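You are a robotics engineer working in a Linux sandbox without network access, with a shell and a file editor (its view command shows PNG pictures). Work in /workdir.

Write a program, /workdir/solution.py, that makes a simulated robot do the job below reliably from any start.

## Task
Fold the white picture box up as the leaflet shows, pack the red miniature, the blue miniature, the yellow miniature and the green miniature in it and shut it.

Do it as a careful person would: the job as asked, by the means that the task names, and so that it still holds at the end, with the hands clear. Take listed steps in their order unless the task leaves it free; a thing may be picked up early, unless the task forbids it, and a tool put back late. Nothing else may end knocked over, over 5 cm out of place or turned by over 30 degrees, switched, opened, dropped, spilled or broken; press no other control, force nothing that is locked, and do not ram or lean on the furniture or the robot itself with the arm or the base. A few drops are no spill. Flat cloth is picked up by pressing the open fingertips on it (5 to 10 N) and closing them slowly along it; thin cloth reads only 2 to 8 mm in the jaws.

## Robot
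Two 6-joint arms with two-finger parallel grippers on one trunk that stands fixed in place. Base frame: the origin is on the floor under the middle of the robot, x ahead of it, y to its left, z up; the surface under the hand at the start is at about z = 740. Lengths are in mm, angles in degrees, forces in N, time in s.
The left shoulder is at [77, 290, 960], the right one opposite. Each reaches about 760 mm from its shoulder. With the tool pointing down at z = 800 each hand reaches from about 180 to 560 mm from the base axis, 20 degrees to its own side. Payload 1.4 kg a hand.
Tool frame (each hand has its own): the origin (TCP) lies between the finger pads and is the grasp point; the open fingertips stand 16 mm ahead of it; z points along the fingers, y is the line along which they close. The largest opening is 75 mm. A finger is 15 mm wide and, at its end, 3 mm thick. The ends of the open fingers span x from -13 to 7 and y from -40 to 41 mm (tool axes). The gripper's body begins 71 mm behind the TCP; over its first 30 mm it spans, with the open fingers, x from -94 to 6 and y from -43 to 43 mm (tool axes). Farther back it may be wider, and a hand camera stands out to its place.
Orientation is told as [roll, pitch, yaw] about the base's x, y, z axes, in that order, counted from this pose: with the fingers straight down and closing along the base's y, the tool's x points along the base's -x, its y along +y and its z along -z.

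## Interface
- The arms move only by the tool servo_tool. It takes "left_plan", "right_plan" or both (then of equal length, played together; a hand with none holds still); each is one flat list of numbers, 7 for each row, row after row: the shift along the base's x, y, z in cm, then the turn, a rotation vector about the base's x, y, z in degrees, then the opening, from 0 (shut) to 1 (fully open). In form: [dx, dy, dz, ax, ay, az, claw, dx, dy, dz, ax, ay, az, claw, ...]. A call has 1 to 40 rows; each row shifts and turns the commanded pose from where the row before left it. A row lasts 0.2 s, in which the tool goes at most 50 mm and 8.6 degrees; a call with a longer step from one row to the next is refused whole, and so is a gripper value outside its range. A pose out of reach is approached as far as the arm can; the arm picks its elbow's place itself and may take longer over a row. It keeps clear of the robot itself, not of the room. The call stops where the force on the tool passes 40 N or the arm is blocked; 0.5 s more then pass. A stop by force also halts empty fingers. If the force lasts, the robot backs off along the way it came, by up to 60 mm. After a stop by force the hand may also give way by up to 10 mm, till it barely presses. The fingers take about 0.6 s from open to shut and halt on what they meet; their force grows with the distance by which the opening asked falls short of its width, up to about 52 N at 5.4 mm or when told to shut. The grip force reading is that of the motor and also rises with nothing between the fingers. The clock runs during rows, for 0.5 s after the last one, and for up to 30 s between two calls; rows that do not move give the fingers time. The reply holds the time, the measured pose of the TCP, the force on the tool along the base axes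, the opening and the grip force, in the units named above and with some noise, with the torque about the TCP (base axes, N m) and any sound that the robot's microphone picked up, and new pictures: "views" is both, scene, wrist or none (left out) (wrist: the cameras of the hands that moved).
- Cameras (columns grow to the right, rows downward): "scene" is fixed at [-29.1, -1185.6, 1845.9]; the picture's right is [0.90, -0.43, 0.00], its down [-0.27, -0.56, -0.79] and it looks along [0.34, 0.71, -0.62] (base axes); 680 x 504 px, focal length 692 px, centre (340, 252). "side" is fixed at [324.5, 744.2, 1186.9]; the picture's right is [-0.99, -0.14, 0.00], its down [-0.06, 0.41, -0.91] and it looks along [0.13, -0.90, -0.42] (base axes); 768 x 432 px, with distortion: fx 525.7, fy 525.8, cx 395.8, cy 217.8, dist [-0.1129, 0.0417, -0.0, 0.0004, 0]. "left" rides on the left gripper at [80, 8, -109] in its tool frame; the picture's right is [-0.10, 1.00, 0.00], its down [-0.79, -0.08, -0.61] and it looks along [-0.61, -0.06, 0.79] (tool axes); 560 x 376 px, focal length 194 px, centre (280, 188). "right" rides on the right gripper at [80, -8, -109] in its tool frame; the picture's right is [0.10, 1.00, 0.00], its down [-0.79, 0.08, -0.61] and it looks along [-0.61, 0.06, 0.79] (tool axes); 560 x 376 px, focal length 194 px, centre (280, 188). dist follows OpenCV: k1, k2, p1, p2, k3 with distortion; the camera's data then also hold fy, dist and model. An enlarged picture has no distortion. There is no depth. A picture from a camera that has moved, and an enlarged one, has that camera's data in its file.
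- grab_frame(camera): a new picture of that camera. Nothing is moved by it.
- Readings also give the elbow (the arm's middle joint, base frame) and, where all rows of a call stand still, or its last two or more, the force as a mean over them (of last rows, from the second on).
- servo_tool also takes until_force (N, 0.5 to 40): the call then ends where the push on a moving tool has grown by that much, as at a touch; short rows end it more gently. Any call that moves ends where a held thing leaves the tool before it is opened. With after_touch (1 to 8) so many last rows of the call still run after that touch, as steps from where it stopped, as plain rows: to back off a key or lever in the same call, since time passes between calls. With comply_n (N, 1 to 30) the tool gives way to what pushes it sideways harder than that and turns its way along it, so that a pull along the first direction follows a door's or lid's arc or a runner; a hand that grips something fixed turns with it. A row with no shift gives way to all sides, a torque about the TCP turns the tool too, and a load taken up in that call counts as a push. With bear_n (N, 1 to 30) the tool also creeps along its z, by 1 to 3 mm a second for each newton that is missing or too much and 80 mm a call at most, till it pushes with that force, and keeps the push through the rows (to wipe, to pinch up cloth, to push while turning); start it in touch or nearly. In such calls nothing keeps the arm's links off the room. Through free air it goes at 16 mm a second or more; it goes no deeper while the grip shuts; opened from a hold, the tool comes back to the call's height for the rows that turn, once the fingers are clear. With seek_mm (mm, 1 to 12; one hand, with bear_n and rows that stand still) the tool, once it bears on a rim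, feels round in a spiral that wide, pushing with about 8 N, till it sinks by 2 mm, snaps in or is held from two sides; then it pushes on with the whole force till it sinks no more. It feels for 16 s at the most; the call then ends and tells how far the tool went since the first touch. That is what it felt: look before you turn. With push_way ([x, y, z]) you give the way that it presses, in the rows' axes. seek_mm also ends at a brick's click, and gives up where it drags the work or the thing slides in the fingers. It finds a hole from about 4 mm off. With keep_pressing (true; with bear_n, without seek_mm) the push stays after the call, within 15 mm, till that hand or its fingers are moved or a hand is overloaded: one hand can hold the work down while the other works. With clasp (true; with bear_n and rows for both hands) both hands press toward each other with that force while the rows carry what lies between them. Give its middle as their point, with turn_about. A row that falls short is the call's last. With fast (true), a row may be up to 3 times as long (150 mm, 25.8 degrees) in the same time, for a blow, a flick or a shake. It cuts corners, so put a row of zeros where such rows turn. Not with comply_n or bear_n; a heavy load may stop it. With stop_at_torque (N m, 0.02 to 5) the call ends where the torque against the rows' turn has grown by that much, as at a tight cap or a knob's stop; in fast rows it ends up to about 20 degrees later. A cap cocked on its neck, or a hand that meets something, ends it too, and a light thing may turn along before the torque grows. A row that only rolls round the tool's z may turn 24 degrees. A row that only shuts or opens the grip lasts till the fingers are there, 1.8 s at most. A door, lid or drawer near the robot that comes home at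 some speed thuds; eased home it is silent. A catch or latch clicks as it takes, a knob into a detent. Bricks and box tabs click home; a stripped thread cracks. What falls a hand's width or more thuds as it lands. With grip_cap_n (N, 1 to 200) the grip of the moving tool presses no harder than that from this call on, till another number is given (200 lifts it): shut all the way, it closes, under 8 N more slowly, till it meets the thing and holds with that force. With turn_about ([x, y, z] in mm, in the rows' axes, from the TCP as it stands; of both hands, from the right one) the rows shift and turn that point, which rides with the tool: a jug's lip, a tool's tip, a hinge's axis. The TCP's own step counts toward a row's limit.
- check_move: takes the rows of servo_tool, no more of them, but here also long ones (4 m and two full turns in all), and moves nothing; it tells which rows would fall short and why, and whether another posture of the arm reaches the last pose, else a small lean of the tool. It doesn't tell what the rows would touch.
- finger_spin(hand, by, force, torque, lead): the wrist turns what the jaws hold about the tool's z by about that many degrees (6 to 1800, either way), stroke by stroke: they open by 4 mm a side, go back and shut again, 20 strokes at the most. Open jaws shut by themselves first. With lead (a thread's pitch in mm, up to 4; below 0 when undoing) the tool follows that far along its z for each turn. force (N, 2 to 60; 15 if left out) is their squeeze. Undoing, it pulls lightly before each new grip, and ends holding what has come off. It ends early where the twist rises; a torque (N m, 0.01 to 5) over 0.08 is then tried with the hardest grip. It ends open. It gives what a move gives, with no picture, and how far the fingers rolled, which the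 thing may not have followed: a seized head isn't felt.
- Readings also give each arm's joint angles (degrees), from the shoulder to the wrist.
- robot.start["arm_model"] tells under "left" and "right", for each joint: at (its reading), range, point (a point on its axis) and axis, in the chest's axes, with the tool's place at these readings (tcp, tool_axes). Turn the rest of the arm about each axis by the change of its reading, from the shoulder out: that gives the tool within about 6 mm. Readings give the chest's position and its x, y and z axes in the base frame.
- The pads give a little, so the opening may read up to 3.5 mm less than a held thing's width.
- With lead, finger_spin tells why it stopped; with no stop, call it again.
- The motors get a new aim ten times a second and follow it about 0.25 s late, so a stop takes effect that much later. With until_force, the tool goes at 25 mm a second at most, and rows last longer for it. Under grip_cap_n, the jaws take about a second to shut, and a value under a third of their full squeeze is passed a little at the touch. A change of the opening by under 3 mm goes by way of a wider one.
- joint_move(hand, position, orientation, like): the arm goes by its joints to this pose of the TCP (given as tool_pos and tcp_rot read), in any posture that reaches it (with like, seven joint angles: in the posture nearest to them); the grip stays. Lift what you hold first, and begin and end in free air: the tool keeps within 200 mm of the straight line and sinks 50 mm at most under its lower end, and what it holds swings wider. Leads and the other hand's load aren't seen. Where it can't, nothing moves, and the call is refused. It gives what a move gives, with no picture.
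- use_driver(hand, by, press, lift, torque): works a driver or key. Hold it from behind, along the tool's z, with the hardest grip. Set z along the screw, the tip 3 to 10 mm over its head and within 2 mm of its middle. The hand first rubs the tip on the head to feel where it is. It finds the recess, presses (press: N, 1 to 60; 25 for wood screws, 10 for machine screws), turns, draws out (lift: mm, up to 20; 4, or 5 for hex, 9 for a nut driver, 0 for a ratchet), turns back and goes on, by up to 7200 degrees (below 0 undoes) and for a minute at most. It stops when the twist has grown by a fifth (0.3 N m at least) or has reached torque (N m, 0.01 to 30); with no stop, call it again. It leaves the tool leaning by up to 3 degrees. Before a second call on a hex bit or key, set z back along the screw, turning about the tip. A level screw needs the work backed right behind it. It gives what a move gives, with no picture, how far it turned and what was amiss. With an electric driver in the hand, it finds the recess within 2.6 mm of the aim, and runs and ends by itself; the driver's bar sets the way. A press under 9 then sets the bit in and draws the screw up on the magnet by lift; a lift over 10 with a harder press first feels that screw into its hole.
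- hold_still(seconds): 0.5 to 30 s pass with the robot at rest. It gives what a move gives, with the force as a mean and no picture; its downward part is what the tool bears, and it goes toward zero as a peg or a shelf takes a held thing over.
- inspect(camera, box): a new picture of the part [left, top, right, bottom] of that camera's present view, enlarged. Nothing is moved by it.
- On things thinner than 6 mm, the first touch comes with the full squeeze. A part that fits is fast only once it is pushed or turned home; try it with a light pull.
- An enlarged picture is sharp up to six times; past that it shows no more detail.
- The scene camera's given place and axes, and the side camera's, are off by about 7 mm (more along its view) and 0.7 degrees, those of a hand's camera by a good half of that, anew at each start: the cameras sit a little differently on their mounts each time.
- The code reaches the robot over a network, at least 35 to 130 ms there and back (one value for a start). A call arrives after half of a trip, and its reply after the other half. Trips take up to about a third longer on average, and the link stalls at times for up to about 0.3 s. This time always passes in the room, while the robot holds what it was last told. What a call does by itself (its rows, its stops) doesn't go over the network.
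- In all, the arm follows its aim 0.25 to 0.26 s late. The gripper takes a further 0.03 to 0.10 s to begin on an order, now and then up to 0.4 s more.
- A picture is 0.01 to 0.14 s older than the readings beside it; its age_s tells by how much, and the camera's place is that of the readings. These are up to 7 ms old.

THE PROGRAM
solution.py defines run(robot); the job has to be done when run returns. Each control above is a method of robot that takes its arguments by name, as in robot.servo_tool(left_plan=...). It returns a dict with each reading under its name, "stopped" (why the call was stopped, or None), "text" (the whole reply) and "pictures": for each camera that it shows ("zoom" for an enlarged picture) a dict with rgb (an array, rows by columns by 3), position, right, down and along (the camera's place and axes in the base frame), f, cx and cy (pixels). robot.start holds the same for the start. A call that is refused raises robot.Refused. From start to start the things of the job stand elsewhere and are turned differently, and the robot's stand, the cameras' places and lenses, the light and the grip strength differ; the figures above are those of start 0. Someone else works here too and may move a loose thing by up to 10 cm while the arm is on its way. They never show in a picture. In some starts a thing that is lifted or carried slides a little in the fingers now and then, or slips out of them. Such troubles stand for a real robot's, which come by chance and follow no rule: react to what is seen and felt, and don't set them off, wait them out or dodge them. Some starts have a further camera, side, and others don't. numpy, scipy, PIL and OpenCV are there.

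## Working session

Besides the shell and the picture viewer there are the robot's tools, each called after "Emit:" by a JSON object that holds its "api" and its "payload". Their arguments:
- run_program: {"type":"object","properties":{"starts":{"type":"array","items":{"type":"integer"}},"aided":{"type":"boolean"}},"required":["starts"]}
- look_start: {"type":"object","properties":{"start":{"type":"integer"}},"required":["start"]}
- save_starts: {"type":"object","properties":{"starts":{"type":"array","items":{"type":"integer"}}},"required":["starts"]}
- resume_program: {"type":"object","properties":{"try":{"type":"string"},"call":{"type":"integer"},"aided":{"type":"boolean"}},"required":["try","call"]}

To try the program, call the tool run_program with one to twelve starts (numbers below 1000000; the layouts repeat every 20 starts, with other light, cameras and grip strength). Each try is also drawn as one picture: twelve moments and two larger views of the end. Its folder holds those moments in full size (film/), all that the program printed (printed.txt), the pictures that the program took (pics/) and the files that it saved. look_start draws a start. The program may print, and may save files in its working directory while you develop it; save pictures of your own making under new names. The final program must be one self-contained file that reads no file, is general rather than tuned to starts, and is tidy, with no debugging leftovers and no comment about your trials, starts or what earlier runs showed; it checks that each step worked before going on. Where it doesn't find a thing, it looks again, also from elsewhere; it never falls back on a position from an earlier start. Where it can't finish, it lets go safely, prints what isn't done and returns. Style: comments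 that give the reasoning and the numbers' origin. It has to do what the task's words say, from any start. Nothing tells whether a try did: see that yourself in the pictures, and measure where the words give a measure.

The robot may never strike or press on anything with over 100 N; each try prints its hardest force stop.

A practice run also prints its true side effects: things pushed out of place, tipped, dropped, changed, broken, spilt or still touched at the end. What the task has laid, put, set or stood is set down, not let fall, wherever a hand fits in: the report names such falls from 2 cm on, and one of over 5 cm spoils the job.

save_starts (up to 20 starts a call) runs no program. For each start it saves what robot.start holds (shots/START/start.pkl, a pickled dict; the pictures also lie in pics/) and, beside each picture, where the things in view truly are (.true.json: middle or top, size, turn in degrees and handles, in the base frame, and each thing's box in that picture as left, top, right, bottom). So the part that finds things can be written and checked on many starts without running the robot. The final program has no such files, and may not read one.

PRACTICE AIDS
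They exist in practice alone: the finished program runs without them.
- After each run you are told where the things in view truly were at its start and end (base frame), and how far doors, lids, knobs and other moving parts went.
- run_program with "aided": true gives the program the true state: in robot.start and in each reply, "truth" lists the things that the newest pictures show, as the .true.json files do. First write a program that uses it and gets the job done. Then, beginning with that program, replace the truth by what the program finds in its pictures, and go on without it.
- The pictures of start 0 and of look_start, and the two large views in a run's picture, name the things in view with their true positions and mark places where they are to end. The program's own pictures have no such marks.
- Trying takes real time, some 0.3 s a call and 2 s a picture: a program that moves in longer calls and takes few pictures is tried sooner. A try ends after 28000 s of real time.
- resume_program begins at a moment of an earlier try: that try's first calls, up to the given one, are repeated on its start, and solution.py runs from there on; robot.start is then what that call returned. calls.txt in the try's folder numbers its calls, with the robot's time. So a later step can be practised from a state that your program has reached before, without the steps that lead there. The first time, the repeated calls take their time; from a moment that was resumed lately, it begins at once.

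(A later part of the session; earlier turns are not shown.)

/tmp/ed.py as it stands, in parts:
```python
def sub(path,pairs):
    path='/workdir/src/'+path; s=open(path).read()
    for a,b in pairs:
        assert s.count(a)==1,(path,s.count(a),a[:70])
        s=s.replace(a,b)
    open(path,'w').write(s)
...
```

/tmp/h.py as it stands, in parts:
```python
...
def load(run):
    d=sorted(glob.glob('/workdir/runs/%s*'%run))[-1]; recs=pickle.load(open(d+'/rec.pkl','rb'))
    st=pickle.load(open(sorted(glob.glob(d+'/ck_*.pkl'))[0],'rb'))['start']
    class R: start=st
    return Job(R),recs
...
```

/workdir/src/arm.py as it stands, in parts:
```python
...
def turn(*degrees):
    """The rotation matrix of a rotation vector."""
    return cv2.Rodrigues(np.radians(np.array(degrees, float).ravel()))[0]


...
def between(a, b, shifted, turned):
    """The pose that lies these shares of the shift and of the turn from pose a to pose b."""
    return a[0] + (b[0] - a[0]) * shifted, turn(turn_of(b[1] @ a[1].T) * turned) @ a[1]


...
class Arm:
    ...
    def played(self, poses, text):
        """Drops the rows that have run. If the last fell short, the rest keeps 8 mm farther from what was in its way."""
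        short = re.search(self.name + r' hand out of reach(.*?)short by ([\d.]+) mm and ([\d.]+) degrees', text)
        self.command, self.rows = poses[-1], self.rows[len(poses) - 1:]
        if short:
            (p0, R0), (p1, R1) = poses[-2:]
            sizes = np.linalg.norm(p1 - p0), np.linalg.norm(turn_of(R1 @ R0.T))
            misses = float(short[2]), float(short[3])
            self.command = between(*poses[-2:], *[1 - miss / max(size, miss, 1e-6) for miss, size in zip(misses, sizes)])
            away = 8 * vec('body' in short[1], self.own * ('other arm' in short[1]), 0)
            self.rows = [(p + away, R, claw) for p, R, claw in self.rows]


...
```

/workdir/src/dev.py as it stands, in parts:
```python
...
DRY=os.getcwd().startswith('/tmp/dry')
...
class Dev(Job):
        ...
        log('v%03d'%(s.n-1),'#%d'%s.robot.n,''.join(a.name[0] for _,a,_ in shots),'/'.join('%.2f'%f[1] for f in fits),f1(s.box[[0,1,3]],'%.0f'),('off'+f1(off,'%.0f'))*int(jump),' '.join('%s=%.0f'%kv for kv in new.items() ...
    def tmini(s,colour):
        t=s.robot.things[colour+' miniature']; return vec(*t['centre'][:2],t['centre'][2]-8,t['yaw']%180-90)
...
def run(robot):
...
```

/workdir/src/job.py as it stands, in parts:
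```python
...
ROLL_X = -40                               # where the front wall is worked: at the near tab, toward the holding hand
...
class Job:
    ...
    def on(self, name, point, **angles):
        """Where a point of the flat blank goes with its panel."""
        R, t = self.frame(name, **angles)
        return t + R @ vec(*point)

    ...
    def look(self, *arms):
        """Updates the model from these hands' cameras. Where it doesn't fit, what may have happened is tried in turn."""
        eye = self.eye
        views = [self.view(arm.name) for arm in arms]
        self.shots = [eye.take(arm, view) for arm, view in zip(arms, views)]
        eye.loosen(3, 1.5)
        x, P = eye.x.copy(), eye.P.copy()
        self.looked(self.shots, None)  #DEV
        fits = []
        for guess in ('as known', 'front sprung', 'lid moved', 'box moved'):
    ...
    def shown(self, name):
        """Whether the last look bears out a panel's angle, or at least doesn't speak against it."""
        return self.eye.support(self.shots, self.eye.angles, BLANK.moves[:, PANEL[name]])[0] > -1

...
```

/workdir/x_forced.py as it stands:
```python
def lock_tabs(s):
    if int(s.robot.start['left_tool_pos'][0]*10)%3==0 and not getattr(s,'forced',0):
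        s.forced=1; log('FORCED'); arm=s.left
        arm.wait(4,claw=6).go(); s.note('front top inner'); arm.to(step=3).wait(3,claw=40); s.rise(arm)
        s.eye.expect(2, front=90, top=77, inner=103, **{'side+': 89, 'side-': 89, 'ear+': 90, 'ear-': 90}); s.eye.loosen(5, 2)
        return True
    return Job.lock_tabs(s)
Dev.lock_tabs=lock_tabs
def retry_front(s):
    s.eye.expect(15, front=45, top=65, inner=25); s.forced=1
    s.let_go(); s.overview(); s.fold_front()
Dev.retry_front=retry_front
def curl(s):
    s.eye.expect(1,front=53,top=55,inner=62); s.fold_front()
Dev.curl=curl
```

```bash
                R = turn(roll * arm.own, pitch, 0) @ turn(0, 0, yaw * arm.own) @ DOWN
                arm.swing(arm.posture((x, y, TABLE + height), R), SPAN)
            self.rig.go()
            for arm, view in zip(self.arms, self.look(*self.arms)):
                pictures[arm].append(view)
        self.outset = max(0, table_edge(pictures[self.left] + pictures[self.right]) - 230)
        for arm in self.arms:
            self.eye.see_fingers(arm, pictures[arm])

    def survey(self):
        """Finds every miniature, from further places if one is hidden. The nearer camera's word counts."""
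        missing = set(CHROMA)
        board, box = (0, 580), (0, None)
        for station in [*((box, board) if self.packed else (board, box)), (110, 580), (-110, 580)]:
            views = self.overview(*station)
            for colour in list(missing):
                found = [(np.linalg.norm(pose[:3] - view.eye), pose) for view in views
                         for pose in [self.find_mini(view, colour)] if pose is not None]
                if found:
                    self.note_mini(colour, min(found, key=lambda entry: entry[0])[1])
                    missing.remove(colour)
            if not missing:
                return
        for colour in missing - set(self.packed):
            raise Trouble('the %s miniature is not to be seen' % colour)

    def find_mini(self, view, colour, floor=BOARD_TOP):
        return find_mini(view, colour, self.eye.frames(), floor)

    def note_mini(self, colour, pose):
        self.minis[colour] = pose
        local = (self.heading().T @ (pose[:3] - self.box[:3]))[:2]
        self.packed.pop(colour, None)
        if np.abs(local).max() < 80:
            self.packed[colour] = local

    def find_board(self):
        """The drying board mustn't be pushed about. Its near edge lies half its width before the miniatures' row."""
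        self.survey()
        poses = np.array(list(self.minis.values()))
        self.row = np.median(poses, 0)
        heading = turn(0, 0, self.row[3])[:2, :2]
        self.board = np.array([pose[:2] + heading @ (-42.5, y) for pose in poses for y in range(-45, 46, 5)])

    # ----- Moving through the air

    def route(self, arm, place, R, point=SHUT_TIP, claw=None):
        claw = arm.claw if claw is None else claw
        card = np.vstack([dots @ Rp.T + t for dots, Rp, t in zip(BLANK.dots, *self.eye.frames())])
        route = Route(arm, self.other(arm), np.c_[card, np.zeros(len(card))], max(claw, arm.claw))
        path = route.find(arm.posture(place, R, point))
        self.routed(route, path)  #DEV
        for q in path:
            arm.swing(q, arm.claw if len(path) > 1 and q is path[0] else claw)
        return arm

    def other(self, arm):
        return self.right if arm is self.left else self.left

    def travel(self, arm, *target, **options):
        for _ in range(3):
            if self.route(arm, *target, **options).go() and np.linalg.norm(arm.pose()[0] - arm.goal()[0]) < 30:
                return
            arm.resync()
        raise Trouble('the %s arm is held up' % arm.name)

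    def gather(self, targets):
        """Brings the arms to their targets, first the one that moves away from the other."""
        for arm in sorted(targets, key=lambda arm: arm.own * (arm.at() - targets[arm][0])[1]):
            self.travel(arm, *targets[arm])

    def park(self, arm):
        self.travel(arm, vec(330, arm.own * 360, TABLE + 235), DOWN, claw=SPAN)

    def rise(self, arm, height=CLEAR):
        p, R = arm.goal()
        tip = p + R @ SHUT_TIP
        if tip[2] < TABLE + height - 3:
            arm.to(vec(*tip[:2], TABLE + height), step=20)

    def lift(self, arm):
        """Takes the push off gently, so that the blank isn't flicked, and rises."""
        arm.to(step=3)
        self.rise(arm)

    def let_go(self):
        """Gets both hands off the work, wherever they are. A miniature is set down first."""
        self.rig.go()
        if self.load:
            self.put_back()
        for arm in self.arms:
            if arm.at()[2] < TABLE + CLEAR - 10 or arm.grip() > 5:
                arm.to(step=3).wait(1, claw=min(SPAN, arm.opening() + 22) if arm.opening() > 1 else 0)
                try:
                    p, R = arm.goal()
                    arm.to(p - R[:, 2] * 25, step=10)
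                    self.rise(arm)
                except Unreachable:
                    pass            # it has backed off as far as its joints allow
                arm.go()

    # ----- Placing the blank: square to the robot, with the lid to the right, where both hands reach all of it

    def press(self, spots, force, lean=15, opening=SPAN, square=True):
        """Stands each arm's fingertips on its spot of the blank, square to the blank or else to the robot."""
        undo = np.eye(3) if square else self.heading().T
        self.gather({arm: (self.place(*spot, 16), undo @ self.stance(arm, lean, 90), EDGE, opening)
                     for arm, spot in spots.items()})
        self.sight(*spots)
        for arm, spot in spots.items():
            arm.settle().to(self.place(*spot, CARD), point=EDGE, step=3).to(point=EDGE, push=-UP * force)
        self.rig.go()

    def drag(self, goal):
        """Slides the flat blank under two fingertips, which hold it a little better than the table does.

        At 13 N the table drags with some 6.5 N on each; what the soft arms still fall short is pushed on after.
        """
        spots = {}
        for arm, y in ((self.left, 86), (self.right, -142)):
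            spots[arm] = (-82 if self.place(-82, y, 0)[0] > 240 + self.outset else 82, y)      # where the table is
        self.press(spots, 13, lean=18, opening=0, square=False)
        start = {arm: self.place(*spot, CARD) for arm, spot in spots.items()}
        ways = {arm: (goal[:3] + (*spot, CARD) - start[arm]) * 1.1 for arm, spot in spots.items()}      # 10 % slip
        extra = {arm: ways[arm] / max(4, np.linalg.norm(ways[arm])) * 6.5 for arm in spots}
        legs = int(max(np.linalg.norm(way) for way in ways.values()) / 60) + 1
        for share in [*(np.arange(1, legs + 1) / legs), 1, 1]:
            for arm in spots:
                arm.to(start[arm] + ways[arm] * share, point=EDGE, push=extra[arm] - UP * 13, step=10)
            self.rig.go()
            for arm in spots:
                extra[arm] = np.clip(extra[arm] + arm.lack(EDGE) * (1, 1, 0), -12, 12)
        for arm in spots:
            arm.to(point=EDGE, push=-UP * 13)
            self.lift(arm)
            arm.wait(1, claw=SPAN)
        self.rig.go()
        self.box[:] = goal
        self.eye.loosen(8, 3)
        self.look(*self.arms)

    def handle(self, height, tipped=0, unfolded=0):
        """The left hand's grip on the standing far side, clear of its ear if that is folded in.

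        The base is taken as tipped up about the near side's hinge, and the far side as bent back by `unfolded`.
        """
        angle = self.angle('side+') - unfolded
        tip = turn(0, -tipped, 0)
        y = (65 if self.angle('ear+') < 45 else 20) + height * 0.6
        point = vec(-91.5, 0, CARD / 2) + tip @ vec(183 + height * cos(angle), y, height * sin(angle))
        R = self.heading() @ tip @ turn(0, 90 - angle, 0) @ turn(-33, 0, 0) @ turn(0, 0, -90) @ DOWN
        return self.place(*point), R

    def take_handle(self):
        self.travel(self.left, *self.handle(55), claw=36)
        self.sight(self.left)
        self.left.settle().to(*self.handle(14), step=8).wait(1, claw=0).go()
        if self.left.opening() < 1:            # card reads about 2, empty jaws 0
            raise Trouble('the far side is not in the fingers')

    def leave_handle(self):
        self.left.to(*self.handle(14), step=8).wait(1, claw=30)
        self.rise(self.left)
        self.left.wait(1, claw=SPAN).go()
        self.eye.loosen(5, 2)

    def carry(self, goal):
        """Moves the blank by its far side, with that side just off the table."""
        self.park(self.right)
        self.take_handle()
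        self.left.to(*self.handle(14, 3), step=8)
        self.box[:] = goal
        self.left.to(*self.handle(14, 3), step=12).go()
        self.left.insist(2)
        self.leave_handle()
        self.look(self.left)

    def room(self, y):
        """How far out the squared blank can lie at this y before it meets the drying board."""
        R, t = BLANK.frames(vec(0, y, 0, 0), self.eye.angles)
        rim = BLANK.rim(R, t, vec(0, 0, 1000))[0]
        level = np.abs(rim[:, 1:2] - self.board[:, 1]) < 10
        return (self.board[:, 0] - rim[:, :1])[level].min(initial=1000)

    def slide(self, x, y, margin):
        """Brings the blank to x, y, but no nearer the board than the margin. It is less fussy with each try."""
        goal = vec(min(x + self.outset, self.room(y) - margin - 3), y, self.box[2], 0)
        for tries in range(TRIES):
            if (np.abs(goal - self.box) < (8 + 2 * tries, 25, 9, 4 + tries / 2)).all():
                return
            if self.angle('side+') > 65:
                self.carry(goal)
            else:
                self.drag(goal)
        raise Trouble('the blank does not slide into place')

    # ----- Leaflet 2: both sides up

    def lever(self, shift, *hands):
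        """Raises a side by its edge: the hands clamp it from edge to hinge and roll up about the hinge.

        A flat side takes both hands, for one lifts too little by friction. One of them first catches the edge, with
        both fingertips down, and tilts it off the table so that the other's outer finger gets below it.
        """
        angle = self.angle(hands[0].name)
        catcher = hands[-1] if angle < 7 else None
        for hand in hands:
            if hand is catcher:
                hand.aim(13, SIDE + 17, -3)
            else:
                hand.straddle(angle, shift)
        self.gather({hand.arm: (*hand.target(SIDE * sin(angle) + 22), hand.opening) for hand in hands})
        self.sight(*[hand.arm for hand in hands])
        for hand in hands:
            hand.land(23, both=hand is catcher)
        good = self.rig.go()
        for hand in hands:
            self.trace(hand.arm, 1)  #DEV
            hand.ease()
        good = good and self.rig.go()
        if good and catcher:
            good = catcher.bite(8.5)
            catcher.tilt(3, 1.1)
            self.rig.go()
        for hand in hands:
            if good and hand is catcher:       # the other holds the edge now, so this one can move to the hinge
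                hand.arm.wait(1, claw=hand.opening + 7).go()
                hand.straddle(7, shift)
                hand.arm.to(step=3).to(*hand.target(14), claw=hand.opening, step=8, gradually=True).go()
                hand.land(23)
                self.rig.go()
                hand.ease()
                self.rig.go()
            good = good and hand.bite(12.5, 0.4)
        for roll in (5, 10, 16, 24, 32, 41, 50) if good else ():      # the wrists allow about 60
            for hand in hands:
                hand.twist(roll, np.interp(roll + angle, (20, 50), (23, 10)))
            self.rig.go()
            if max(hand.arm.grip() for hand in hands) < 1:
                break
            if roll in (10, 50): self.probe(hands[0])  #DEV
        else:
            self.rig.hold(5)
        for hand in hands:
            hand.leave()
        self.rig.go()
        self.eye.expect(12, **{hands[0].name: max(0, 0.6 * (max(angle, 7) + hands[0].roll - 15))})

    def prise(self):
        """Starts the near side's crease, where the hands have no room to lever: too close to the robot's trunk.

        The right hand pins that side to the table, and the left tips the rest of the blank up by the far side.
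        """
        self.travel(self.left, *self.handle(55), claw=36)
        self.press({self.right: (-103, -62)}, 20, lean=23, opening=0)
        self.take_handle()
        way = [(tipped, tipped * 0.3) for tipped in range(5, 61, 5)]      # the far side gives, which spares the wrist
        for tipped, unfolded in way:
            self.left.to(*self.handle(14, tipped, unfolded), push=turn(0, -tipped, 0) @ UP * min(2, tipped / 10))
        self.rig.hold(10)
        self.note('side- side+')  #DEV
        for tipped, unfolded in way[-2:3:-1]:
            self.left.to(*self.handle(14, tipped, unfolded))
        self.lift(self.right.wait(len(self.left.rows)))
        self.rig.go()
        self.left.to(*self.handle(14, 10), step=8)
        self.leave_handle()
        self.eye.expect(12, **{'side-': 33})

    def overfold(self, hand, final):
        """Shuts the jaws on a slanting side while the inner finger holds the base down, and rolls on past upright."""
        start, arm = self.angle(hand.name), hand.arm
        hand.aim(12, 12 + SIDE * cos(start) + 8, 0)
        self.travel(arm, *hand.target(SIDE * sin(start) + 15), hand.opening)
        self.sight(arm)
        hand.land(12)
        arm.wait(1, claw=hand.opening - 8).go()
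        for roll, share in ((8, 0.7), (15, 0.5), (22, 0.35), (29, 0.2), (35, 0), (45, 0), (final, 0)):
            hand.roll, hand.opening = roll, max(CARD, hand.wide * share)
            hand.inset = min(hand.inset, max(CARD, hand.opening / 3))
            arm.to(*hand.target(0), hand.force(10), hand.wide * share, 3, True).go()
        self.rig.hold(15)
        self.note(hand.name)  #DEV
        folded = arm.opening() > 1
        arm.to(hand.spot(CARD), hand.R(20), hand.anchor(CARD), -UP * 4, step=4).go()
        arm.to(hand.spot(10, 2), hand.R(5), hand.anchor(30), claw=30, step=5)
        self.rise(arm)
        self.rig.go()
        self.eye.expect(4.5 if folded else 12, **{hand.name: 83 if folded else start})

    def crease(self, name):
        """Works a side until it rests over 74 degrees, each time by the means that suits its angle.

        The far side needs a finger's room before the board. Repeated tries set the fingertips a little in or out.
        """
        far = name == 'side+'
        for shift in (0, 0, 2, -1, 3, 0, 2, -2, 4, 0, 2, -1):
            angle = self.angle(name)
            if angle > 74:
                return
            self.slide(*((338, 0, 24) if far else (362, 0, 2)))
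            if angle < 16 and not far:
                self.prise()
            elif angle < 16:
                self.lever(shift, Pinch(self, self.left, name, 72, 20), Pinch(self, self.right, name, -72, 22))
            else:
                self.park(self.right)
                hand = Pinch(self, self.left, name, 30, 20 if far else 20 + self.outset / 4)
                if angle < 33:
                    self.lever(shift, hand)
                else:
                    self.overfold(hand, 55 if far else 51)
            self.look(self.left)
        self.check(name, 74)

    def fold_far_side(self):
        self.crease('side+')

    def fold_near_side(self):
        self.crease('side-')

    # ----- Leaflet 3: the four ears in

    def sweep(self, arm, name, final):
        """Pushes an ear round to an angle with the shut fingertips on its outer face, holds it, and backs off."""
        side, end = np.sign(BLANK.outline[PANEL[name]][0, 0]), np.sign(BLANK.pivot[PANEL[name], 1])
        R = self.stance(arm, 0, -55)
        if side > 0:
            R = turn(0, -10, 0) @ R

        def spot(angle, height=0):
            point = side * np.interp(angle, (-10, 25), (117, 108)), end * 126, -6
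            return self.on(name, point, **{name: angle}) + UP * height
        start = self.angle(name) - 30
        self.eye.expect(6, **{name: self.angle(name)})
        self.travel(arm, spot(start, 45), R, claw=0)
        self.sight(arm)
        arm.settle().to(spot(start), step=8)
        for angle in np.arange(start + 12, final, 12):
            arm.to(spot(angle), step=8)
        arm.to(spot(final)).go()
        arm.insist(3)
        self.rig.hold(10)
        arm.to(spot(120), step=8).to(spot(95), step=8).to(spot(70), step=8).to(spot(70, 50), step=15).go()
        self.eye.expect(10, **{name: 0.6 * final})
        self.look(arm)
        if not self.shown(name):               # it may have slipped off the fingers, and then stands anywhere
            self.travel(arm, spot(0, 70), R)
            self.eye.expect(30, **{name: 45})
            self.look(arm)

    def tuck(self, arm, name, enough):
        """Sweeps an ear until it rests at a right angle: that takes some 155 degrees, and more where it falls short."""
        final = 158 if name.endswith('+') else 153
        for _ in range(4):
            if self.angle(name) > enough:
                return
            self.sweep(arm, name, final)
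            final = min(175, final + (92 - self.angle(name)) / 0.6)
        self.check(name, enough - 5)

    def fold_ears(self):
        """Each hand folds the ears at its own end, while the other holds the blank down at the other end."""
        self.slide(366, 0, 2)
        for arm, y, pair, enough in ((self.left, -150, 'ear', 78), (self.right, 140, 'heel', 84)):
            if min(self.angle(pair + '+'), self.angle(pair + '-')) > enough:
                continue
            self.park(arm)
            self.doubt_sides()
            self.press({self.other(arm): (0, y)}, 20)
            for name in (pair + '+', pair + '-'):
                self.tuck(arm, name, enough)
            self.lift(self.other(arm))
            self.rise(arm)
            self.rig.go()

    # ----- Leaflet 4 and 5: the front wall up, and its inner wall rolled over the ears till the tabs click

    def straighten(self):
        """Sweeping the ears has bent the far side out, and under 80 degrees its ear's corner jams the wall's top."""
        self.park(self.right)
        self.take_handle()
        self.left.to(*self.handle(14, unfolded=self.angle('side+') - 96), push=vec(1.2, -0.6, -10), step=3)
        self.rig.hold(12)
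        self.note('side+')  #DEV
        self.eye.expect(3, **{'side+': 84})
        self.leave_handle()

    def near_grip(self, height, angle=None):
        """The right hand's grip on the near side, leaning well back to leave the left hand room."""
        angle = angle or self.angle('side-')
        place = self.on('side-', (-91.5 - height, -45 + (14 - height) * sin(34), CARD / 2), **{'side-': angle})
        return place, self.heading() @ turn(0, angle - 90, 0) @ self.heading().T @ self.stance(self.right, 34, 90)

    def roll_pose(self, front, top, inner, tilt, opening=0):
        """The left hand with its inner fingertip on the outer face of the inner wall, near the tab."""
        place = self.on('inner', (ROLL_X, np.interp(front, (20, 70), (168, 165)), -1), front=front, top=top, inner=inner)
        return place, self.heading() @ turn(-tilt, 0, 0) @ DOWN, vec(0, -opening / 2, 16)

    def open_way(self):
        """For a wall that is still straight: the shut fingers slide under its end and push it up and over.

        Returns a function from a stage's angles to the hand's pose and push, and the stages. The push grows as the
        lever shortens from the whole wall to the inner wall alone.
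        """
        front, top, inner = (self.angle(name) for name in FRONT)
        front = 4 if front < 12 else front - 6

        def stage(front, top, opening=0):
            bent = front + top + inner
            push = vec(0, -sin(bent), cos(bent)) * np.interp(bent, (90, 115, 160), (2, 7, 8))
            pose = self.roll_pose(front, top, inner, np.interp(bent, (90, 155), (55, -6)), opening)
            return *pose, self.heading() @ push
        way = [(front, top)] + [(angle, top) for angle in range(15, 91, 15) if angle > front]
        way += [(90, angle) for angle in (15, 30, 45, 60) if top < angle < 68 - inner]
        return stage, way + [(90, 68 - inner), (90, 68 - inner, 18)]

    def curled_way(self):
        """For a wall that has sprung back curled: the open jaws straddle it, and the outer finger pushes it up."""
        def stage(front, opening=SPAN):
            R = self.heading() @ turn(-np.interp(front, (40, 90), (55, 28)), 0, 0) @ DOWN
            push = vec(0, -sin(front), cos(front)) * np.interp(front, (45, 90), (1, 6))
            place = self.on('front', (ROLL_X, 129.5, -1), front=front)
            return place, R, vec(0, opening / 2, 16), self.heading() @ push
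        return stage, [(10,), (30,), (45,), (60,), (75,), (90,), (90, 43)]

    def raise_front(self, curled):
        """The left hand raises the wall while the right holds the box by its near side."""
        arm, holder = self.left, self.right
        stage, (first, *way) = self.curled_way() if curled else self.open_way()
        back = self.heading() @ vec(0, 35, 0)
        place, R, point, _ = stage(*first)
        self.gather({arm: (place + back + UP * 25, R, point, 2 * abs(point[1])),
                     holder: (*self.near_grip(55), SHUT_TIP, 36)})
        self.sight(arm, holder)
        place = stage(*first)[0]
        holder.settle().to(*self.near_grip(14), step=8).wait(1, claw=0)
        arm.settle().to(place + back, point=point, step=8).go()
        if holder.opening() < 1:
            raise Trouble('the near side is not in the fingers')
        if self.angle('front') < 12 + 10 * curled:      # no finger gets under it unless the blank is lifted
            spot, held = self.near_grip(14)
            holder.to(spot + UP * 25, turn(0, 4, 0) @ held, step=8).go()
        arm.to(place, point=point, step=8).go()
        holder.to(*self.near_grip(14), step=8).to(push=vec(2, 2, -22)).go()
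        self.eye.expect(3, front=max(6, self.angle('front')))
        self.look(holder)
        root = vec(0, 0, 30)                   # where the held side meets the base (tool axes)
        held, origin = holder.at(root), self.box[:3].copy()
        extra = np.zeros(3)
        for angles in way:
            for _ in range(4):
                place, R, point, push = stage(*angles)
                arm.to(place, R, point, push + extra, 2 * abs(point[1]), 6, True).go()
                extra = np.clip(extra + arm.lack(point), -9, 9)
                self.box[:2] = (origin + holder.at(root) - held)[:2]      # the box goes as far as the holder gives
                if np.linalg.norm(arm.at(point) - place) < 5:
                    break
            if angles[0] == 75:                # only now upright: sooner, its ear would lie on the wall and block it
                holder.to(R=self.near_grip(14, 95)[1], point=root, push=holder.push, step=4).go()
            if angles[0] in (45, 75) or angles in way[-2:] or angles[:2] == (90, way[0][-1]): self.note('front top inner ear+ ear- side+ side-')  #DEV

    def bear_down(self, place, R, point, force, inward=0):
        """Presses a fingertip down to a place, harder if it stays high; returns whether it got there."""
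        arm = self.left
        for down in (force, force + 4, force + 8):
            arm.to(place, R, point, self.heading() @ vec(0, -inward, -min(down, 26)), -2 * point[1], 3, True)
            arm.wait(3).go()
            if (arm.at(point) - place)[2] < 4:
                break
        return (arm.at(point) - place)[2] < 9

    def free_near_side(self, rows):
        """The wall's top holds the ears now. The near side has to be free to come square with it."""
        holder = self.right
        holder.to(step=4).wait(1, claw=24)
        self.left.wait(rows).go()
        self.rise(holder)
        holder.to(holder.at() * (1, 1, 0) + (0, -70, TABLE + 90)).go()

    def roll_inner(self, curled):
        """Bends the inner wall down into the box with one finger while the other backs the front wall.

        The jaws close as it goes down: the finger is 23 mm from the hinge, and the finished wall is 9 mm thick.
        A wall that has been bent before is soft and takes half the force.
        """
        arm = self.left
        if not curled:
            self.bear_down(*self.roll_pose(90, 90, 0, 0, 18), 22)
            self.free_near_side(15)
            self.note('front top inner ear+ ear- side+ side-')  #DEV
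        inward = self.heading() @ (vec(0, -5, -4) if curled else vec(0, -1.5, -8))
        # The outer finger opens over the wall's top and swings down outside it.
        for top, tilt, opening in ((68, -7, 18), (68, -7, 43), (72, 14, 43), (78, 13, 34))[3 * curled:]:
            arm.to(*self.roll_pose(90, top, 8, tilt, opening), inward, opening, 4, True).go()
        self.note('front top inner ear+ ear- side+ side-')  #DEV
        for opening, tilt, force in ((31, 9, 14), (27, 4, 12), (24, 0, 11), (21, 0, 10), (18, 0, 9), (15, 0, 8),
                                     (12, 0, 8), (9, 0, 8)):
            pose = self.roll_pose(90, 90, np.degrees(np.arccos((opening - 9) / 23)), tilt, opening)
            if not (self.bear_down(*pose, force / 2, opening / 7) if curled else self.bear_down(*pose, force)):
                self.note('front top inner ear+ ear- side+ side-')  #DEV
                return False
            if opening in (27, 18): self.note('front top inner ear+ ear- side+ side-')  #DEV
            if curled and opening == 15:
                self.free_near_side(1)
        return True

    def lock_tabs(self):
        """Pinches the double wall and rocks the hand, which shears the inner wall down till both tabs click."""
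        arm = self.left

        def pose(rock):
            return self.place(ROLL_X, 93.5, 14), self.heading() @ turn(rock, 0, 0) @ DOWN
        for rock, down in ((12, 12), (14, 15), (16, 18)):
            arm.wait(4, claw=6).go()
            if arm.opening() < 7.3:            # both walls and the ear between them read about 9
                return False
            for share in (0.5, 1):
                arm.to(*pose(rock * share), push=-UP * down, claw=6, step=3).wait(4).go()
            self.note('front top inner ear+ ear- side+ side-')  #DEV
            arm.to(*pose(rock), step=3).go()
            arm.to(*pose(0), claw=14, step=3).go()      # back with a loose grip, like a ratchet
            if self.rig.clicks >= 2:
                break
        arm.wait(3, claw=SPAN)                 # wide, for a wall that springs back would wedge between the fingers
        self.rise(arm)
        arm.go()
        self.eye.expect(2, front=90, top=77, inner=103, **{'side+': 89, 'side-': 89, 'ear+': 90, 'ear-': 90})
        self.eye.loosen(5, 2)
        return True

    def front_stands(self):
        return self.angle('front') > 78 and self.angle('top') + self.angle('inner') > 160

    def seat(self):
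        """Presses on the wall's top, so that the tabs go all the way in. Returns whether both have clicked."""
        arm = self.left
        self.park(self.right)
        for x in (0, 40, -40):
            self.travel(arm, self.place(x, 91, 58), self.stance(arm, 0, 90), claw=0)
            self.sight(arm)
            if not self.front_stands():
                break
            arm.settle().to(self.place(x, 91, 44), step=4).to(push=-UP * 28).wait(10).go()
            self.note('front top inner side+')  #DEV
            self.lift(arm)
            self.rig.go()
            if self.rig.clicks >= 2:
                return True
        return False

    def fold_front(self):
        if not self.front_stands():
            self.slide(366, 0, 2)
            self.straighten()
            self.rig.clicks = 0
            curled = self.angle('top') + self.angle('inner') > 80
            self.raise_front(curled)
            if not (self.roll_inner(curled) and self.lock_tabs()):
                self.left.to(step=3).wait(3, claw=SPAN).go()
                self.eye.expect(15, front=45, top=65, inner=25)
                self.eye.loosen(8, 3)
                self.doubt_sides()
                raise Trouble('the inner wall does not roll over')
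        if not self.seat():                    # no clicks were heard, so the wall's shape has to tell
            self.eye.expect(10, **{name: self.angle(name) for name in FRONT})
            self.overview()
            if not self.front_stands() or self.angle('top') < 80:
                raise Trouble('the tabs are not in their slots')
        self.eye.expect(1, front=90, top=90, inner=90)

    # ----- From here on the stiff front wall is the left hand's handle

    def front_grip(self, height=16, tipped=0):
        tip = turn(-tipped, 0, 0)
        return self.place(*(vec(0, 98, 0) + tip @ vec(0, -5, height))), self.heading() @ tip @ DOWN

    def holds_front(self):
        return self.left.claw == 6.5 and 6.8 < self.left.opening() < 13

    def take_front(self):
        self.park(self.right)
        self.eye.expect(1, front=90, top=90, inner=90)
        self.travel(self.left, *self.front_grip(60), claw=36)
        self.sight(self.left)
        self.left.settle().to(*self.front_grip(), step=8).wait(1, claw=6.5).to(push=-UP * 14).go()
        if not self.holds_front():
            raise Trouble('the front wall is not in the fingers')

    def stands(self, x, y, yaw):
        return (np.abs(self.box[[0, 1, 3]] - (x, y, yaw)) < (12, 20, 7)).all()

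    def hold_at(self, x, y, yaw, lifted=8):
        """Sets the box where the right hand can do its next fold, and keeps it pressed to the table there."""
        if not self.holds_front():
            self.take_front()
        if self.stands(x, y, yaw):
            return
        self.left.to(*self.front_grip(16 + lifted, -1), step=8)
        self.box[[0, 1, 3]] = x, y, yaw
        self.left.to(*self.front_grip(16 + lifted, -1), step=8).to(*self.front_grip(), step=4).to(push=-UP * 14).go()
        self.eye.loosen(6, 3)
        self.look(self.left, self.right)
        if not self.holds_front():
            raise Trouble('the front wall has slipped from the fingers')

    def put_box(self, x, y):
        """Leaves the box square to the robot. With miniatures in it, it is barely lifted."""
        if not self.stands(x, y, 0):
            self.hold_at(x, y, 0, 2 if self.packed else 8)
        if self.holds_front():
            self.left.to(step=3).wait(1, claw=36)
            self.rise(self.left)
            self.rig.go()

    # ----- Leaflet 6: the back wall and the lid up

    def opened(self):
        """The lid's angle to the table: 0 is flat and 180 shut."""
        return self.angle('back') + self.angle('lid')

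    def lid_stands(self):
        return self.opened() > 47 and self.angle('back') > 25

    def lid_pose(self, bent, y, tilt):
        """The shut fingertips on the lid's outer face; the back wall stops at the heels, then the lid's hinge bends."""
        back = min(bent, 90)
        return self.on('lid', (0, y, -2), back=back, lid=bent - back), self.heading() @ turn(tilt, 0, 0) @ DOWN

    def look_at_lid(self):
        self.doubt_lid()
        self.travel(self.right, vec(380, -380, TABLE + 190), turn(25, -15, 0) @ DOWN)
        self.look(self.right, self.left)

    def raise_lid(self):
        """Creases both hinges, so that the lid rests at some 60 degrees: there its wings and flap are in reach."""
        arm, start = self.right, self.opened()

        def pose(bent):
            return self.lid_pose(bent, np.interp(bent, (30, 70), (-332, -295)), np.interp(bent, (55, 120), (55, 35)))
        if self.lid_stands():
            return
        self.hold_at(360, 20, 0)
        under = max(1.5, start - 8)
        back = self.heading() @ vec(0, -45, 0)
        self.travel(arm, pose(under)[0] + back + UP * 20, pose(under)[1], claw=0)
        self.sight(arm, self.left)
        place = pose(under)[0]
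        arm.settle().to(place + back, step=8)
        if start < 10:                         # the left hand tips the box, which lifts the lid's end off the table
            self.left.to(*self.front_grip(16, 9), step=3).go()
        arm.to(place, step=8).go()
        self.left.to(*self.front_grip(), step=3).to(push=-UP * 14).go()
        for bent in np.arange(55, under + 3, -5)[::-1]:
            arm.to(*pose(bent), step=20)
        # The fingers run down the lid to just above its hinge and stand the back wall up from there.
        for y, z, force in ((-155, 47, 0), (-139, 53, 3), (-116, 58, 5), (-96, 59, 5)):
            arm.to(self.place(0, y, z), push=self.heading() @ vec(0, force, force / 5), step=8 if force else 20)
        self.rig.hold(10)
        self.note('back lid top', arm, 'scene')  #DEV
        for bent in range(90, 126, 5):
            arm.to(*pose(bent), step=20)
        self.rig.hold(3)
        for bent in range(115, 40, -10):
            arm.to(*pose(bent), step=20)
        self.rig.go()
        self.eye.expect(8, back=44, lid=17)
        self.look_at_lid()
        if not self.lid_stands():
            raise Trouble('the lid does not stay up')

    # ----- Leaflet 7: the wings and the flap in

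    def edge_grip(self, name, point, out, lean, **angles):
        """The jaws on a point of a panel, pointing from the lid's end toward its hinge, turned inward by `lean`."""
        R, t = self.frame(name, **angles)
        z, x = vec(-out * sin(lean), cos(lean), 0), vec(-out * cos(lean), -sin(lean), 0)
        return t + R @ vec(*point, CARD / 2), R @ np.c_[x, np.cross(z, x), z]

    def grip_edge(self, pose, hover):
        self.travel(self.right, *pose(hover), claw=50)
        self.sight(self.right)
        self.right.settle().to(*pose(0), step=10).wait(1, claw=0).go()
        if self.right.opening() < 1:
            self.doubt_lid()
            raise Trouble('the edge of the lid is not in the fingers')

    def fold_wing(self, name):
        """Twists a wing by its upper end. It has to rest over 81 degrees to pass inside the side as the lid shuts."""
        arm, side = self.right, 1 if name.endswith('+') else -1

        def pose(angle, off=0):
            return self.edge_grip(name, (side * (110 + off * sin(10)), -285 - off * cos(10)), side, 10, **{name: angle})
        start = self.angle(name)
        if start > 81:
            return
        self.raise_lid()
        self.hold_at(345, 65, -20)
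        self.grip_edge(lambda off: pose(start, off), 50)
        for angle in np.arange(start + 10, 150, 7):
            arm.to(*pose(angle))
        arm.to(*pose(152)).go()
        self.rig.hold(15)
        self.note('back lid flap ' + name, arm)  #DEV
        folded = arm.opening() > 1
        for angle in range(145, 84, -10):
            arm.to(*pose(angle))
        arm.wait(1, claw=22).to(*pose(85, 55), step=15).go()
        self.eye.expect(2 if folded else 12, **{name: 86 if folded else 45})
        self.look_at_lid()
        self.check(name, 81)

    def fold_near_wing(self):
        self.fold_wing('wing-')

    def fold_far_wing(self):
        self.fold_wing('wing+')

    def fold_flap(self):
        """Twists the flap to rest at some 65 degrees. The lid is let down meanwhile, or the wrist would run out."""
        arm, start = self.right, self.angle('flap')

        def pose(angle, lowered=0, off=0):
            return self.edge_grip('flap', (-off * sin(35), -329 - off * cos(35)), 1, -35, flap=angle,
                                  back=self.angle('back') - lowered)
        if start > 52:
            return
        self.hold_at(335, 20, 20)
        self.grip_edge(lambda off: pose(start, 0, off), 55)
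        low = max(0, self.opened() - 36)
        for angle in np.arange(112, start + 4, -8)[::-1]:
            arm.to(*pose(angle, min(low, (angle - start) / 2)))
        self.rig.hold(10)
        self.note('back lid flap', arm)  #DEV
        folded = arm.opening() > 1
        for angle in range(104, 63, -8):
            arm.to(*pose(angle, low * np.interp(angle, (64, 104), (0.5, 1))))
        arm.wait(1, claw=30).to(*pose(64, low / 2, 60), step=15).go()
        self.eye.expect(3 if folded else 12, flap=65 if folded else 30, back=self.angle('back') - low / 2)
        self.look_at_lid()
        self.check('flap', 52)

    # ----- The miniatures

    def mini_grip(self, pose, tilt, height=0):
        """Across a miniature's width, with the hand tilted outward and its lower corner 2 mm off the board."""
        heading = turn(0, 0, pose[3])
        place = pose[:3] + heading @ vec(-5 - 0.3 * height, 0, 2 + 6 * sin(tilt) + height)
        return place, heading @ turn(0, -tilt, 0) @ DOWN

    def reach_for(self, pose, slot):
        """The arm and the least tilt that reach both a miniature and its place, with some reach to spare if possible."""
        poses = pose, vec(*self.place(*slot, CARD), self.box[3])
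        for spare in (15, 4):
            for tilt in range(6, 40, 3):
                for arm in sorted(self.arms, key=lambda arm: -arm.own * pose[1]):
                    try:
                        if min(arm.chain.room(arm.posture(*self.mini_grip(end + (ahead, 0, 0, 0), tilt, height)))
                               for end in poses for height in (0, 70) for ahead in (0, spare)) > 3:
                            return arm, tilt
                    except Unreachable:
                        pass
        raise Trouble('a miniature is out of reach')

    def holds_mini(self, arm):
        return 45 < arm.opening() < 56

    def held(self, arm, colour):
        if not self.holds_mini(arm):
            raise Trouble('the %s miniature is not in the fingers' % colour)

    def pick(self, colour, slot):
        """Looks again from just above the miniature, follows it if it has moved, and lifts it.

        Returns the arm, its tilt, and the middle of the miniature's underside in tool axes.
        """
        for _ in range(3):
            known = self.minis[colour]
            arm, tilt = self.reach_for(known, slot)
            self.park(self.other(arm))
            self.chose(arm, tilt, known)  #DEV
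            self.travel(arm, *self.mini_grip(known, tilt, 50), claw=SPAN)
            pose = self.find_mini(self.look(arm)[0], colour)
            if pose is None:
                break
            self.minis[colour] = pose
            if np.abs(pose - known).max() < 12:      # the open jaws clear it by that much
                arm.settle().to(*self.mini_grip(pose, tilt, 18), step=10).go()
                arm.settle().to(*self.mini_grip(pose, tilt), step=5).wait(1, claw=44).go()
                self.held(arm, colour)
                self.load = arm, pose, tilt
                p, R = arm.pose()
                arm.to(*self.mini_grip(pose, tilt, 58), step=10).go()
                return arm, tilt, R.T @ (pose[:3] - p) * (1, 0, 1)
        raise Trouble('the %s miniature has moved' % colour)

    def put_back(self):
        """Sets a carried miniature down where it came from."""
        arm, pose, tilt = self.load
        if self.holds_mini(arm):
            self.route(arm, *self.mini_grip(pose, tilt, 58)).go()
            arm.settle().to(*self.mini_grip(pose, tilt), step=5).to(push=-UP * 3).go()
            arm.wait(2, claw=62).to(*self.mini_grip(pose, tilt, 70), step=10).go()
        self.load = None

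    def free_slot(self):
        """The first place that no miniature lies in, else the one with most room."""
        def space(slot):
            return min((np.max(np.abs(slot - other) / (70, 64)) for other in self.packed.values()), default=2)
        return max(SLOTS, key=lambda slot: min(space(slot), 0.95))

    def stow(self, colour):
        """Carries a miniature over its place, sees how it lies in the fingers by now, and lowers it till it bears."""
        slot = self.free_slot()
        arm, tilt, foot = self.pick(colour, slot)

        def over(height):
            return self.place(*slot, CARD + height), self.heading() @ turn(0, -tilt, 0) @ DOWN, foot
        for _ in range(3):
            self.held(arm, colour)
            before = self.box.copy()
            self.travel(arm, *over(60))
            view, = self.look(arm)
            if np.abs(self.box - before).max() < 12:
                break
        self.held(arm, colour)
        p, R = arm.pose()
        seen = self.find_mini(view, colour, arm.at(foot)[2])
        if seen is not None:
            self.in_hand(R.T @ (seen[:3] - p) - foot)  #DEV
            foot = R.T @ (seen[:3] - p) * (1, 0, 1)
        arm.settle().to(*over(20), step=8).go()
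        arm.settle().to(*over(0), step=3).to(point=foot, push=-UP * 3).go()
        self.note('', arm)  #DEV
        arm.wait(2, claw=58).to(*over(70), step=10).go()      # wider would push its neighbour
        self.packed[colour], self.load = slot, None
        self.stowed(colour)  #DEV

    def pack(self):
        """The box goes close before the row, so that the way is short and one tilt of the hand suits both its ends."""
        x = max(360, self.row[0] - 172)
        self.put_box(x, np.clip(self.row[1] - 15, max(-80, x - 450), 120))
        self.survey()
        for colour in CHROMA:
            if colour not in self.packed:
                self.stow(colour)
        self.survey()
        if len(self.packed) < len(CHROMA):
            raise Trouble('a miniature lies outside the box')

    # ----- Leaflet 8: shut, with the wings and the flap inside

    def shut(self):
        """The right hand swings the lid down. The flap enters only when bent to 95 degrees, more than it rests at.

        So a finger of the left hand lies on the front wall's inner edge as a shoehorn: the flap slides down it, and
        the finger stands up and is drawn out when the flap's edge is past the wall's top.
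        """
        arm, horn = self.right, self.left
        corner = vec(0, -17, 7)                # on the inner finger's pad, at an opening of 34

        def pose(bent):
            return self.lid_pose(bent, np.interp(bent, (55, 110), (-305, -235)), np.interp(bent, (55, 165), (55, 28)))

        def guide(tilt, height=0, drawn=0):
            R = self.heading() @ turn(-tilt, 0, 0) @ DOWN
            return self.place(0, 88.2, 42 + height) - R[:, 2] * drawn, R, corner

        def press(bent, force):
            arm.to(*pose(bent), push=self.heading() @ vec(0, sin(bent), cos(bent)) * force, step=5)
        self.put_box(np.clip(self.box[0], 350, 375), np.clip(self.box[1], 0, 40))
        start = self.opened()
        self.travel(horn, *guide(52, 20), claw=34)
        behind = self.on('lid', (0, np.interp(start, (55, 110), (-305, -235)), -30))
        self.travel(arm, behind, pose(start)[1], claw=0)
        self.sight(horn, arm)
        horn.settle().to(*guide(52), step=3).to(point=corner, push=-UP * 3).go()
        for bent in np.arange(start - 10, 135, 6):
            arm.to(*pose(bent), step=15)
        for bent in (140, 148, 155, 160, 164):
            press(bent, 2.5)
        smooth = self.rig.go()
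        self.note('back lid flap wing+ wing-', arm)  #DEV
        if smooth:
            for tilt, force in ((44, 3), (36, 2), (28, 1), (15, 0)):
                horn.to(*guide(tilt), -UP * force, step=3)
            self.rig.go()
            for bent, force in ((167, 5), (170, 7), (172, 9), (174, 10)):
                press(bent, force)
            smooth = self.rig.go()
            self.note('back lid flap', arm)  #DEV
        horn.to(*guide(22), step=3).to(*guide(24, 0, 30), step=4).to(*guide(35, 20, 70), step=15).go()
        if smooth:
            press(180, 15)
            smooth = arm.wait(10).go() and 32 < arm.at()[2] - TABLE < 46      # the shut box is 42 high
            self.note('back lid flap wing+ wing-', arm)  #DEV
        arm.to(step=3)
        self.rise(arm, 150 if smooth else 260)
        self.rig.go()
        if smooth:
            self.eye.expect(4.5, back=87, lid=93)
            self.eye.expect(2, flap=85)
        else:
            self.eye.expect(10, back=45, lid=40)
        self.overview()
        if self.opened() < 165:
            self.eye.expect(8, flap=60)
            raise Trouble('the lid does not stay shut')

    def attempt(self, step):
        """Does a step. After trouble it lets go, looks at the whole box and tries again from what it sees."""
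        for tries in range(TRIES):
            try:
                if tries:
                    self.let_go()
                    self.overview()
                step(self)
                self.rig.go()
                return True
            except Trouble as trouble:
                print('Trouble: %s.' % trouble)
                self.troubled(trouble)  #DEV
        return False


STEPS = [(Job.locate, 'finding the blank'), (Job.calibrate, 'measuring the arms'),
         (Job.find_board, 'finding the miniatures'), (Job.fold_far_side, 'the far side'),
         (Job.fold_near_side, 'the near side'), (Job.fold_ears, 'the ears'), (Job.fold_front, 'the front wall'),
         (Job.raise_lid, 'raising the lid'), (Job.fold_near_wing, 'the near wing'), (Job.fold_far_wing, 'the far wing'),
         (Job.fold_flap, 'the flap'), (Job.pack, 'packing the miniatures'), (Job.shut, 'shutting the lid')]


def run(robot):
    job = Job(robot)
    for k, (step, _) in enumerate(STEPS):
        if not job.attempt(step):
            job.attempt(Job.let_go)
            print('Not done: %s.' % ', '.join(name for _, name in STEPS[k:]))
            return
    print('The box is folded, packed and shut.')
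E
python3 - <<'E'
exec(open('/tmp/ed.py').read())
sub('job.py',[("REACH = {'side': 39.0}                     # from a side's hinge to its edge","SIDE = 39.0                                # from a side's hinge to its edge")])
sub('dev.py',[("        for step in TODO or STEPS:","        for step in TODO or NAMES:"),
("if not s.attempt(getattr(s,step))","if not s.attempt(getattr(Dev,step))"),
("WORST={};","NAMES=[f.__name__ for f,_ in STEPS]\nWORST={};"),
("s.place(*s.packed[colour][:2],3)","s.place(*s.packed[colour],3)")])
E
sed -i "s/T=\"STEPS\[STEPS.index('\$C'):\]\"/T=\"NAMES[NAMES.index('\$C'):]\"/" mk; grep -n NAMES mk | cut -c1-80
cat > fin <<'E'
#!/bin/bash
# builds the final solution.py
cd /workdir; cat src/arm.py src/box.py src/eye.py src/find.py src/job.py | grep -v '#DEV$' > solution.py; python3 -m py_compile solution.py; wc -l solution.py; awk 'length>120{print FILENAME": "FNR": "length}' solution.py
E
chmod +x fin; ./fin; python3 -m pyflakes solution.py 2>&1 | head; ./mk 4; cat dry.py | head -50
```

```text
4:if [ -n "$2" ]; then D=$(ls -d runs/$2*_start$S | tail -1); R="'/workdir/$D/ck
2144 solution.py
solution.py: 303: 121
solution.py: 310: 121
solution.py: 1154: 121
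solution.py: 1619: 121
solution.py: 1964: 121
python3.13: No module named pyflakes
dry ok
CRASH ValueError('need at least one array to concatenate')
  at shown return self.eye.support(self.shots, self.eye.angles, BLANK.moves[:, PANEL[name]])[0] > -1
  at support trust, size = np.hstack([view.edges(R, t, 1.7, panels)[4:] for view, _, _ in shots])
  at hstack return _nx.concatenate(arrs, 1, dtype=dtype, casting=casting)
WARN ('gap', 'right', ('fold_far_side', 'crease', 'lever')) 20
WARN ('gap', 'left', ('fold_far_side', 'crease', 'lever', 'land')) 20
WARN ('gap', 'right', ('fold_far_side', 'crease', 'lever', 'land')) 20
WARN ('gap', 'right', ('fold_far_side', 'crease', 'lever', 'tilt')) 20
WARN ('gap', 'left', ('fold_far_side', 'crease', 'lever', 'twist')) 18
WARN ('gap', 'right', ('fold_far_side', 'crease', 'lever', 'twist')) 18
WARN ('gap', 'left', ('fold_far_side', 'crease', 'lever', 'leave')) 19
WARN ('gap', 'right', ('fold_far_side', 'crease', 'lever', 'leave')) 22
"""offline reach check: python3 dry.py START  (a robot that just follows its rows)"""
import pickle,sys,runpy,os,io,contextlib,numpy as np
from scipy.spatial.transform import Rotation as Rot
st=pickle.load(open(f'/workdir/shots/{sys.argv[1]}/start.pkl','rb'))
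import geo; st["truth"]=list(geo.truth(int(sys.argv[1])).values())
os.makedirs('/tmp/dry',exist_ok=True); os.chdir('/tmp/dry')
m=runpy.run_path('/workdir/solution.py')
D=np.diag([-1.,1,-1])
class Fake:
    class Refused(Exception): pass
    def __init__(s):
        s.start=st; s.r=dict(st); s.r['pictures']=dict(st['pictures'],zoom=st['pictures']['scene']); s.r['text']='click'
        s.ch={h:m['Chain'](st['arm_model'][h],np.array([0,0,960.])) for h in('left','right')}
    def servo_tool(s,**k):
        r=dict(s.r)
        for h in('left','right'):
            if h+'_plan' not in k: continue
            p=np.array(r[h+'_tool_pos']);R=Rot.from_euler('xyz',r[h+'_tcp_rot'],degrees=True).as_matrix()@D
            q=np.array(r[h+'_joint angles'])[[0,1,3,4,5,6]]
            for row in np.reshape(k[h+'_plan'],(-1,7)):
                p=p+row[:3]*10; R=m['turn'](row[3:6])@R; q=s.ch[h].solve(p,R,q)
            r[h+'_tool_pos']=p.tolist(); r[h+'_tcp_rot']=Rot.from_matrix(R@D).as_euler('xyz',degrees=True).tolist(); r[h+'_joint angles']=np.insert(q,2,0).tolist(); r[h+'_opening']=row[6]*75+3*(row[6]<.6); r[h+'_grasp_force']=15*(row[6]<.55)
        s.r=r; return r
    def __getattr__(s,n): return lambda **k:s.r
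with contextlib.redirect_stdout(io.StringIO()): m['run'](Fake())
print('dry ok')
```

```bash
cd /workdir; python3 - <<'E'
exec(open('/tmp/ed.py').read())
sub('dev.py',[("    def tmini(s,colour):","    def shown(s,name): return DRY or Job.shown(s,name)\n    def tmini(s,colour):")])
sub('arm.py',[('"""Drops the rows that have run. If the last fell short, the rest keeps 8 mm farther from what was in its way."""','"""Drops the rows that have run. If the last fell short, the rest keeps 8 mm farther from what barred it."""'),
("            self.command = between(*poses[-2:], *[1 - miss / max(size, miss, 1e-6) for miss, size in zip(misses, sizes)])\n","            shares = [1 - miss / max(size, miss, 1e-6) for miss, size in zip(misses, sizes)]\n            self.command = between(*poses[-2:], *shares)\n")])
sub('job.py',[("Where it doesn't fit, what may have happened is tried in turn.","If it doesn't fit, what may have happened is tried in turn."),
("        place = self.on('inner', (ROLL_X, np.interp(front, (20, 70), (168, 165)), -1), front=front, top=top, inner=inner)\n","        point = ROLL_X, np.interp(front, (20, 70), (168, 165)), -1\n        place = self.on('inner', point, front=front, top=top, inner=inner)\n"),
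("with some reach to spare if possible.","with reach to spare if possible.")])
s=open('/workdir/dry.py').read()
if 'PL' not in s:
    s=s.replace("        r=dict(s.r)\n","        r=dict(s.r); PL.append(k)\n").replace("class Fake:","PL=[]\nclass Fake:")+"pickle.dump(PL,open('/tmp/plans.pkl','wb'))\n"
    open('/workdir/dry.py','w').write(s)
E
for n in 4 16; do
(cat src_080/arm.py src_080/box.py src_080/eye.py src_080/find.py src_080/job.py src_080/dev.py; echo "RESUME=None; TODO=[]") > solution.py; python3 dry.py $n; cp /tmp/plans.pkl /tmp/plans_old.pkl; ./mk $n | grep -v WARN; python3 - <<'E'
import pickle,numpy as np
a,b=(pickle.load(open(f,'rb')) for f in('/tmp/plans_old.pkl','/tmp/plans.pkl')); print(len(a),len(b))
def same(x,y): return x.keys()==y.keys() and all(len(x[k])==len(y[k]) and np.allclose(x[k],y[k],atol=1e-3) for k in x)
d=[i for i,(x,y) in enumerate(zip(a,b)) if not same(x,y)]; print(d[:3])
k=0
while k<min(len(a),len(b)) and same(a[-1-k],b[-1-k]): k+=1
print('same tail',k)
E
grep "==" /tmp/dry/log.txt | grep -o "== [a-z_]* #[0-9]*" | tr '\n' ' '; done
```

```text
dry ok
dry ok
    back=-0 lid=0 flap=-99? wing+=0 wing-=-99? o3.0 g15 e (3 2 -4) F (0 0 0)
    back=-0 lid=0 flap=-99? o3.0 g15 e (-13 -20 -33) F (0 0 0)
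    back=-0 lid=0 flap=-99? wing+=0 wing-=-99? o3.0 g15 e (-24 -41 -51) F (0 0 0)
262 263
[171, 172, 173]
same tail 90
== locate #0 == calibrate #0 == find_board #3 == fold_far_side #5 == fold_near_side #69 == fold_ears #100 == fold_front #136 == raise_lid #205 == fold_near_wing #220 == fold_far_wing #228 == fold_flap #235 == pack #243 == shut #285 == end #304 dry ok
dry ok
    back=-0 lid=0 flap=0 o3.0 g15 e (-13 -21 -33) F (-0 -0 0)
    back=-0 lid=0 flap=0 wing+=-99? wing-=0 o3.0 g15 e (-24 -42 -50) F (-0 -0 0)
264 265
[173, 174, 175]
same tail 90
== locate #0 == calibrate #0 == find_board #3 == fold_far_side #5 == fold_near_side #71 == fold_ears #102 == fold_front #138 == raise_lid #207 == fold_near_wing #222 == fold_far_wing #230 == fold_flap #237 == pack #245 == shut #287 == end #306 
```

```bash
cd /workdir; cp -r src src_081; ./mk 4 | grep -i crash
```

```text
(no output)
```

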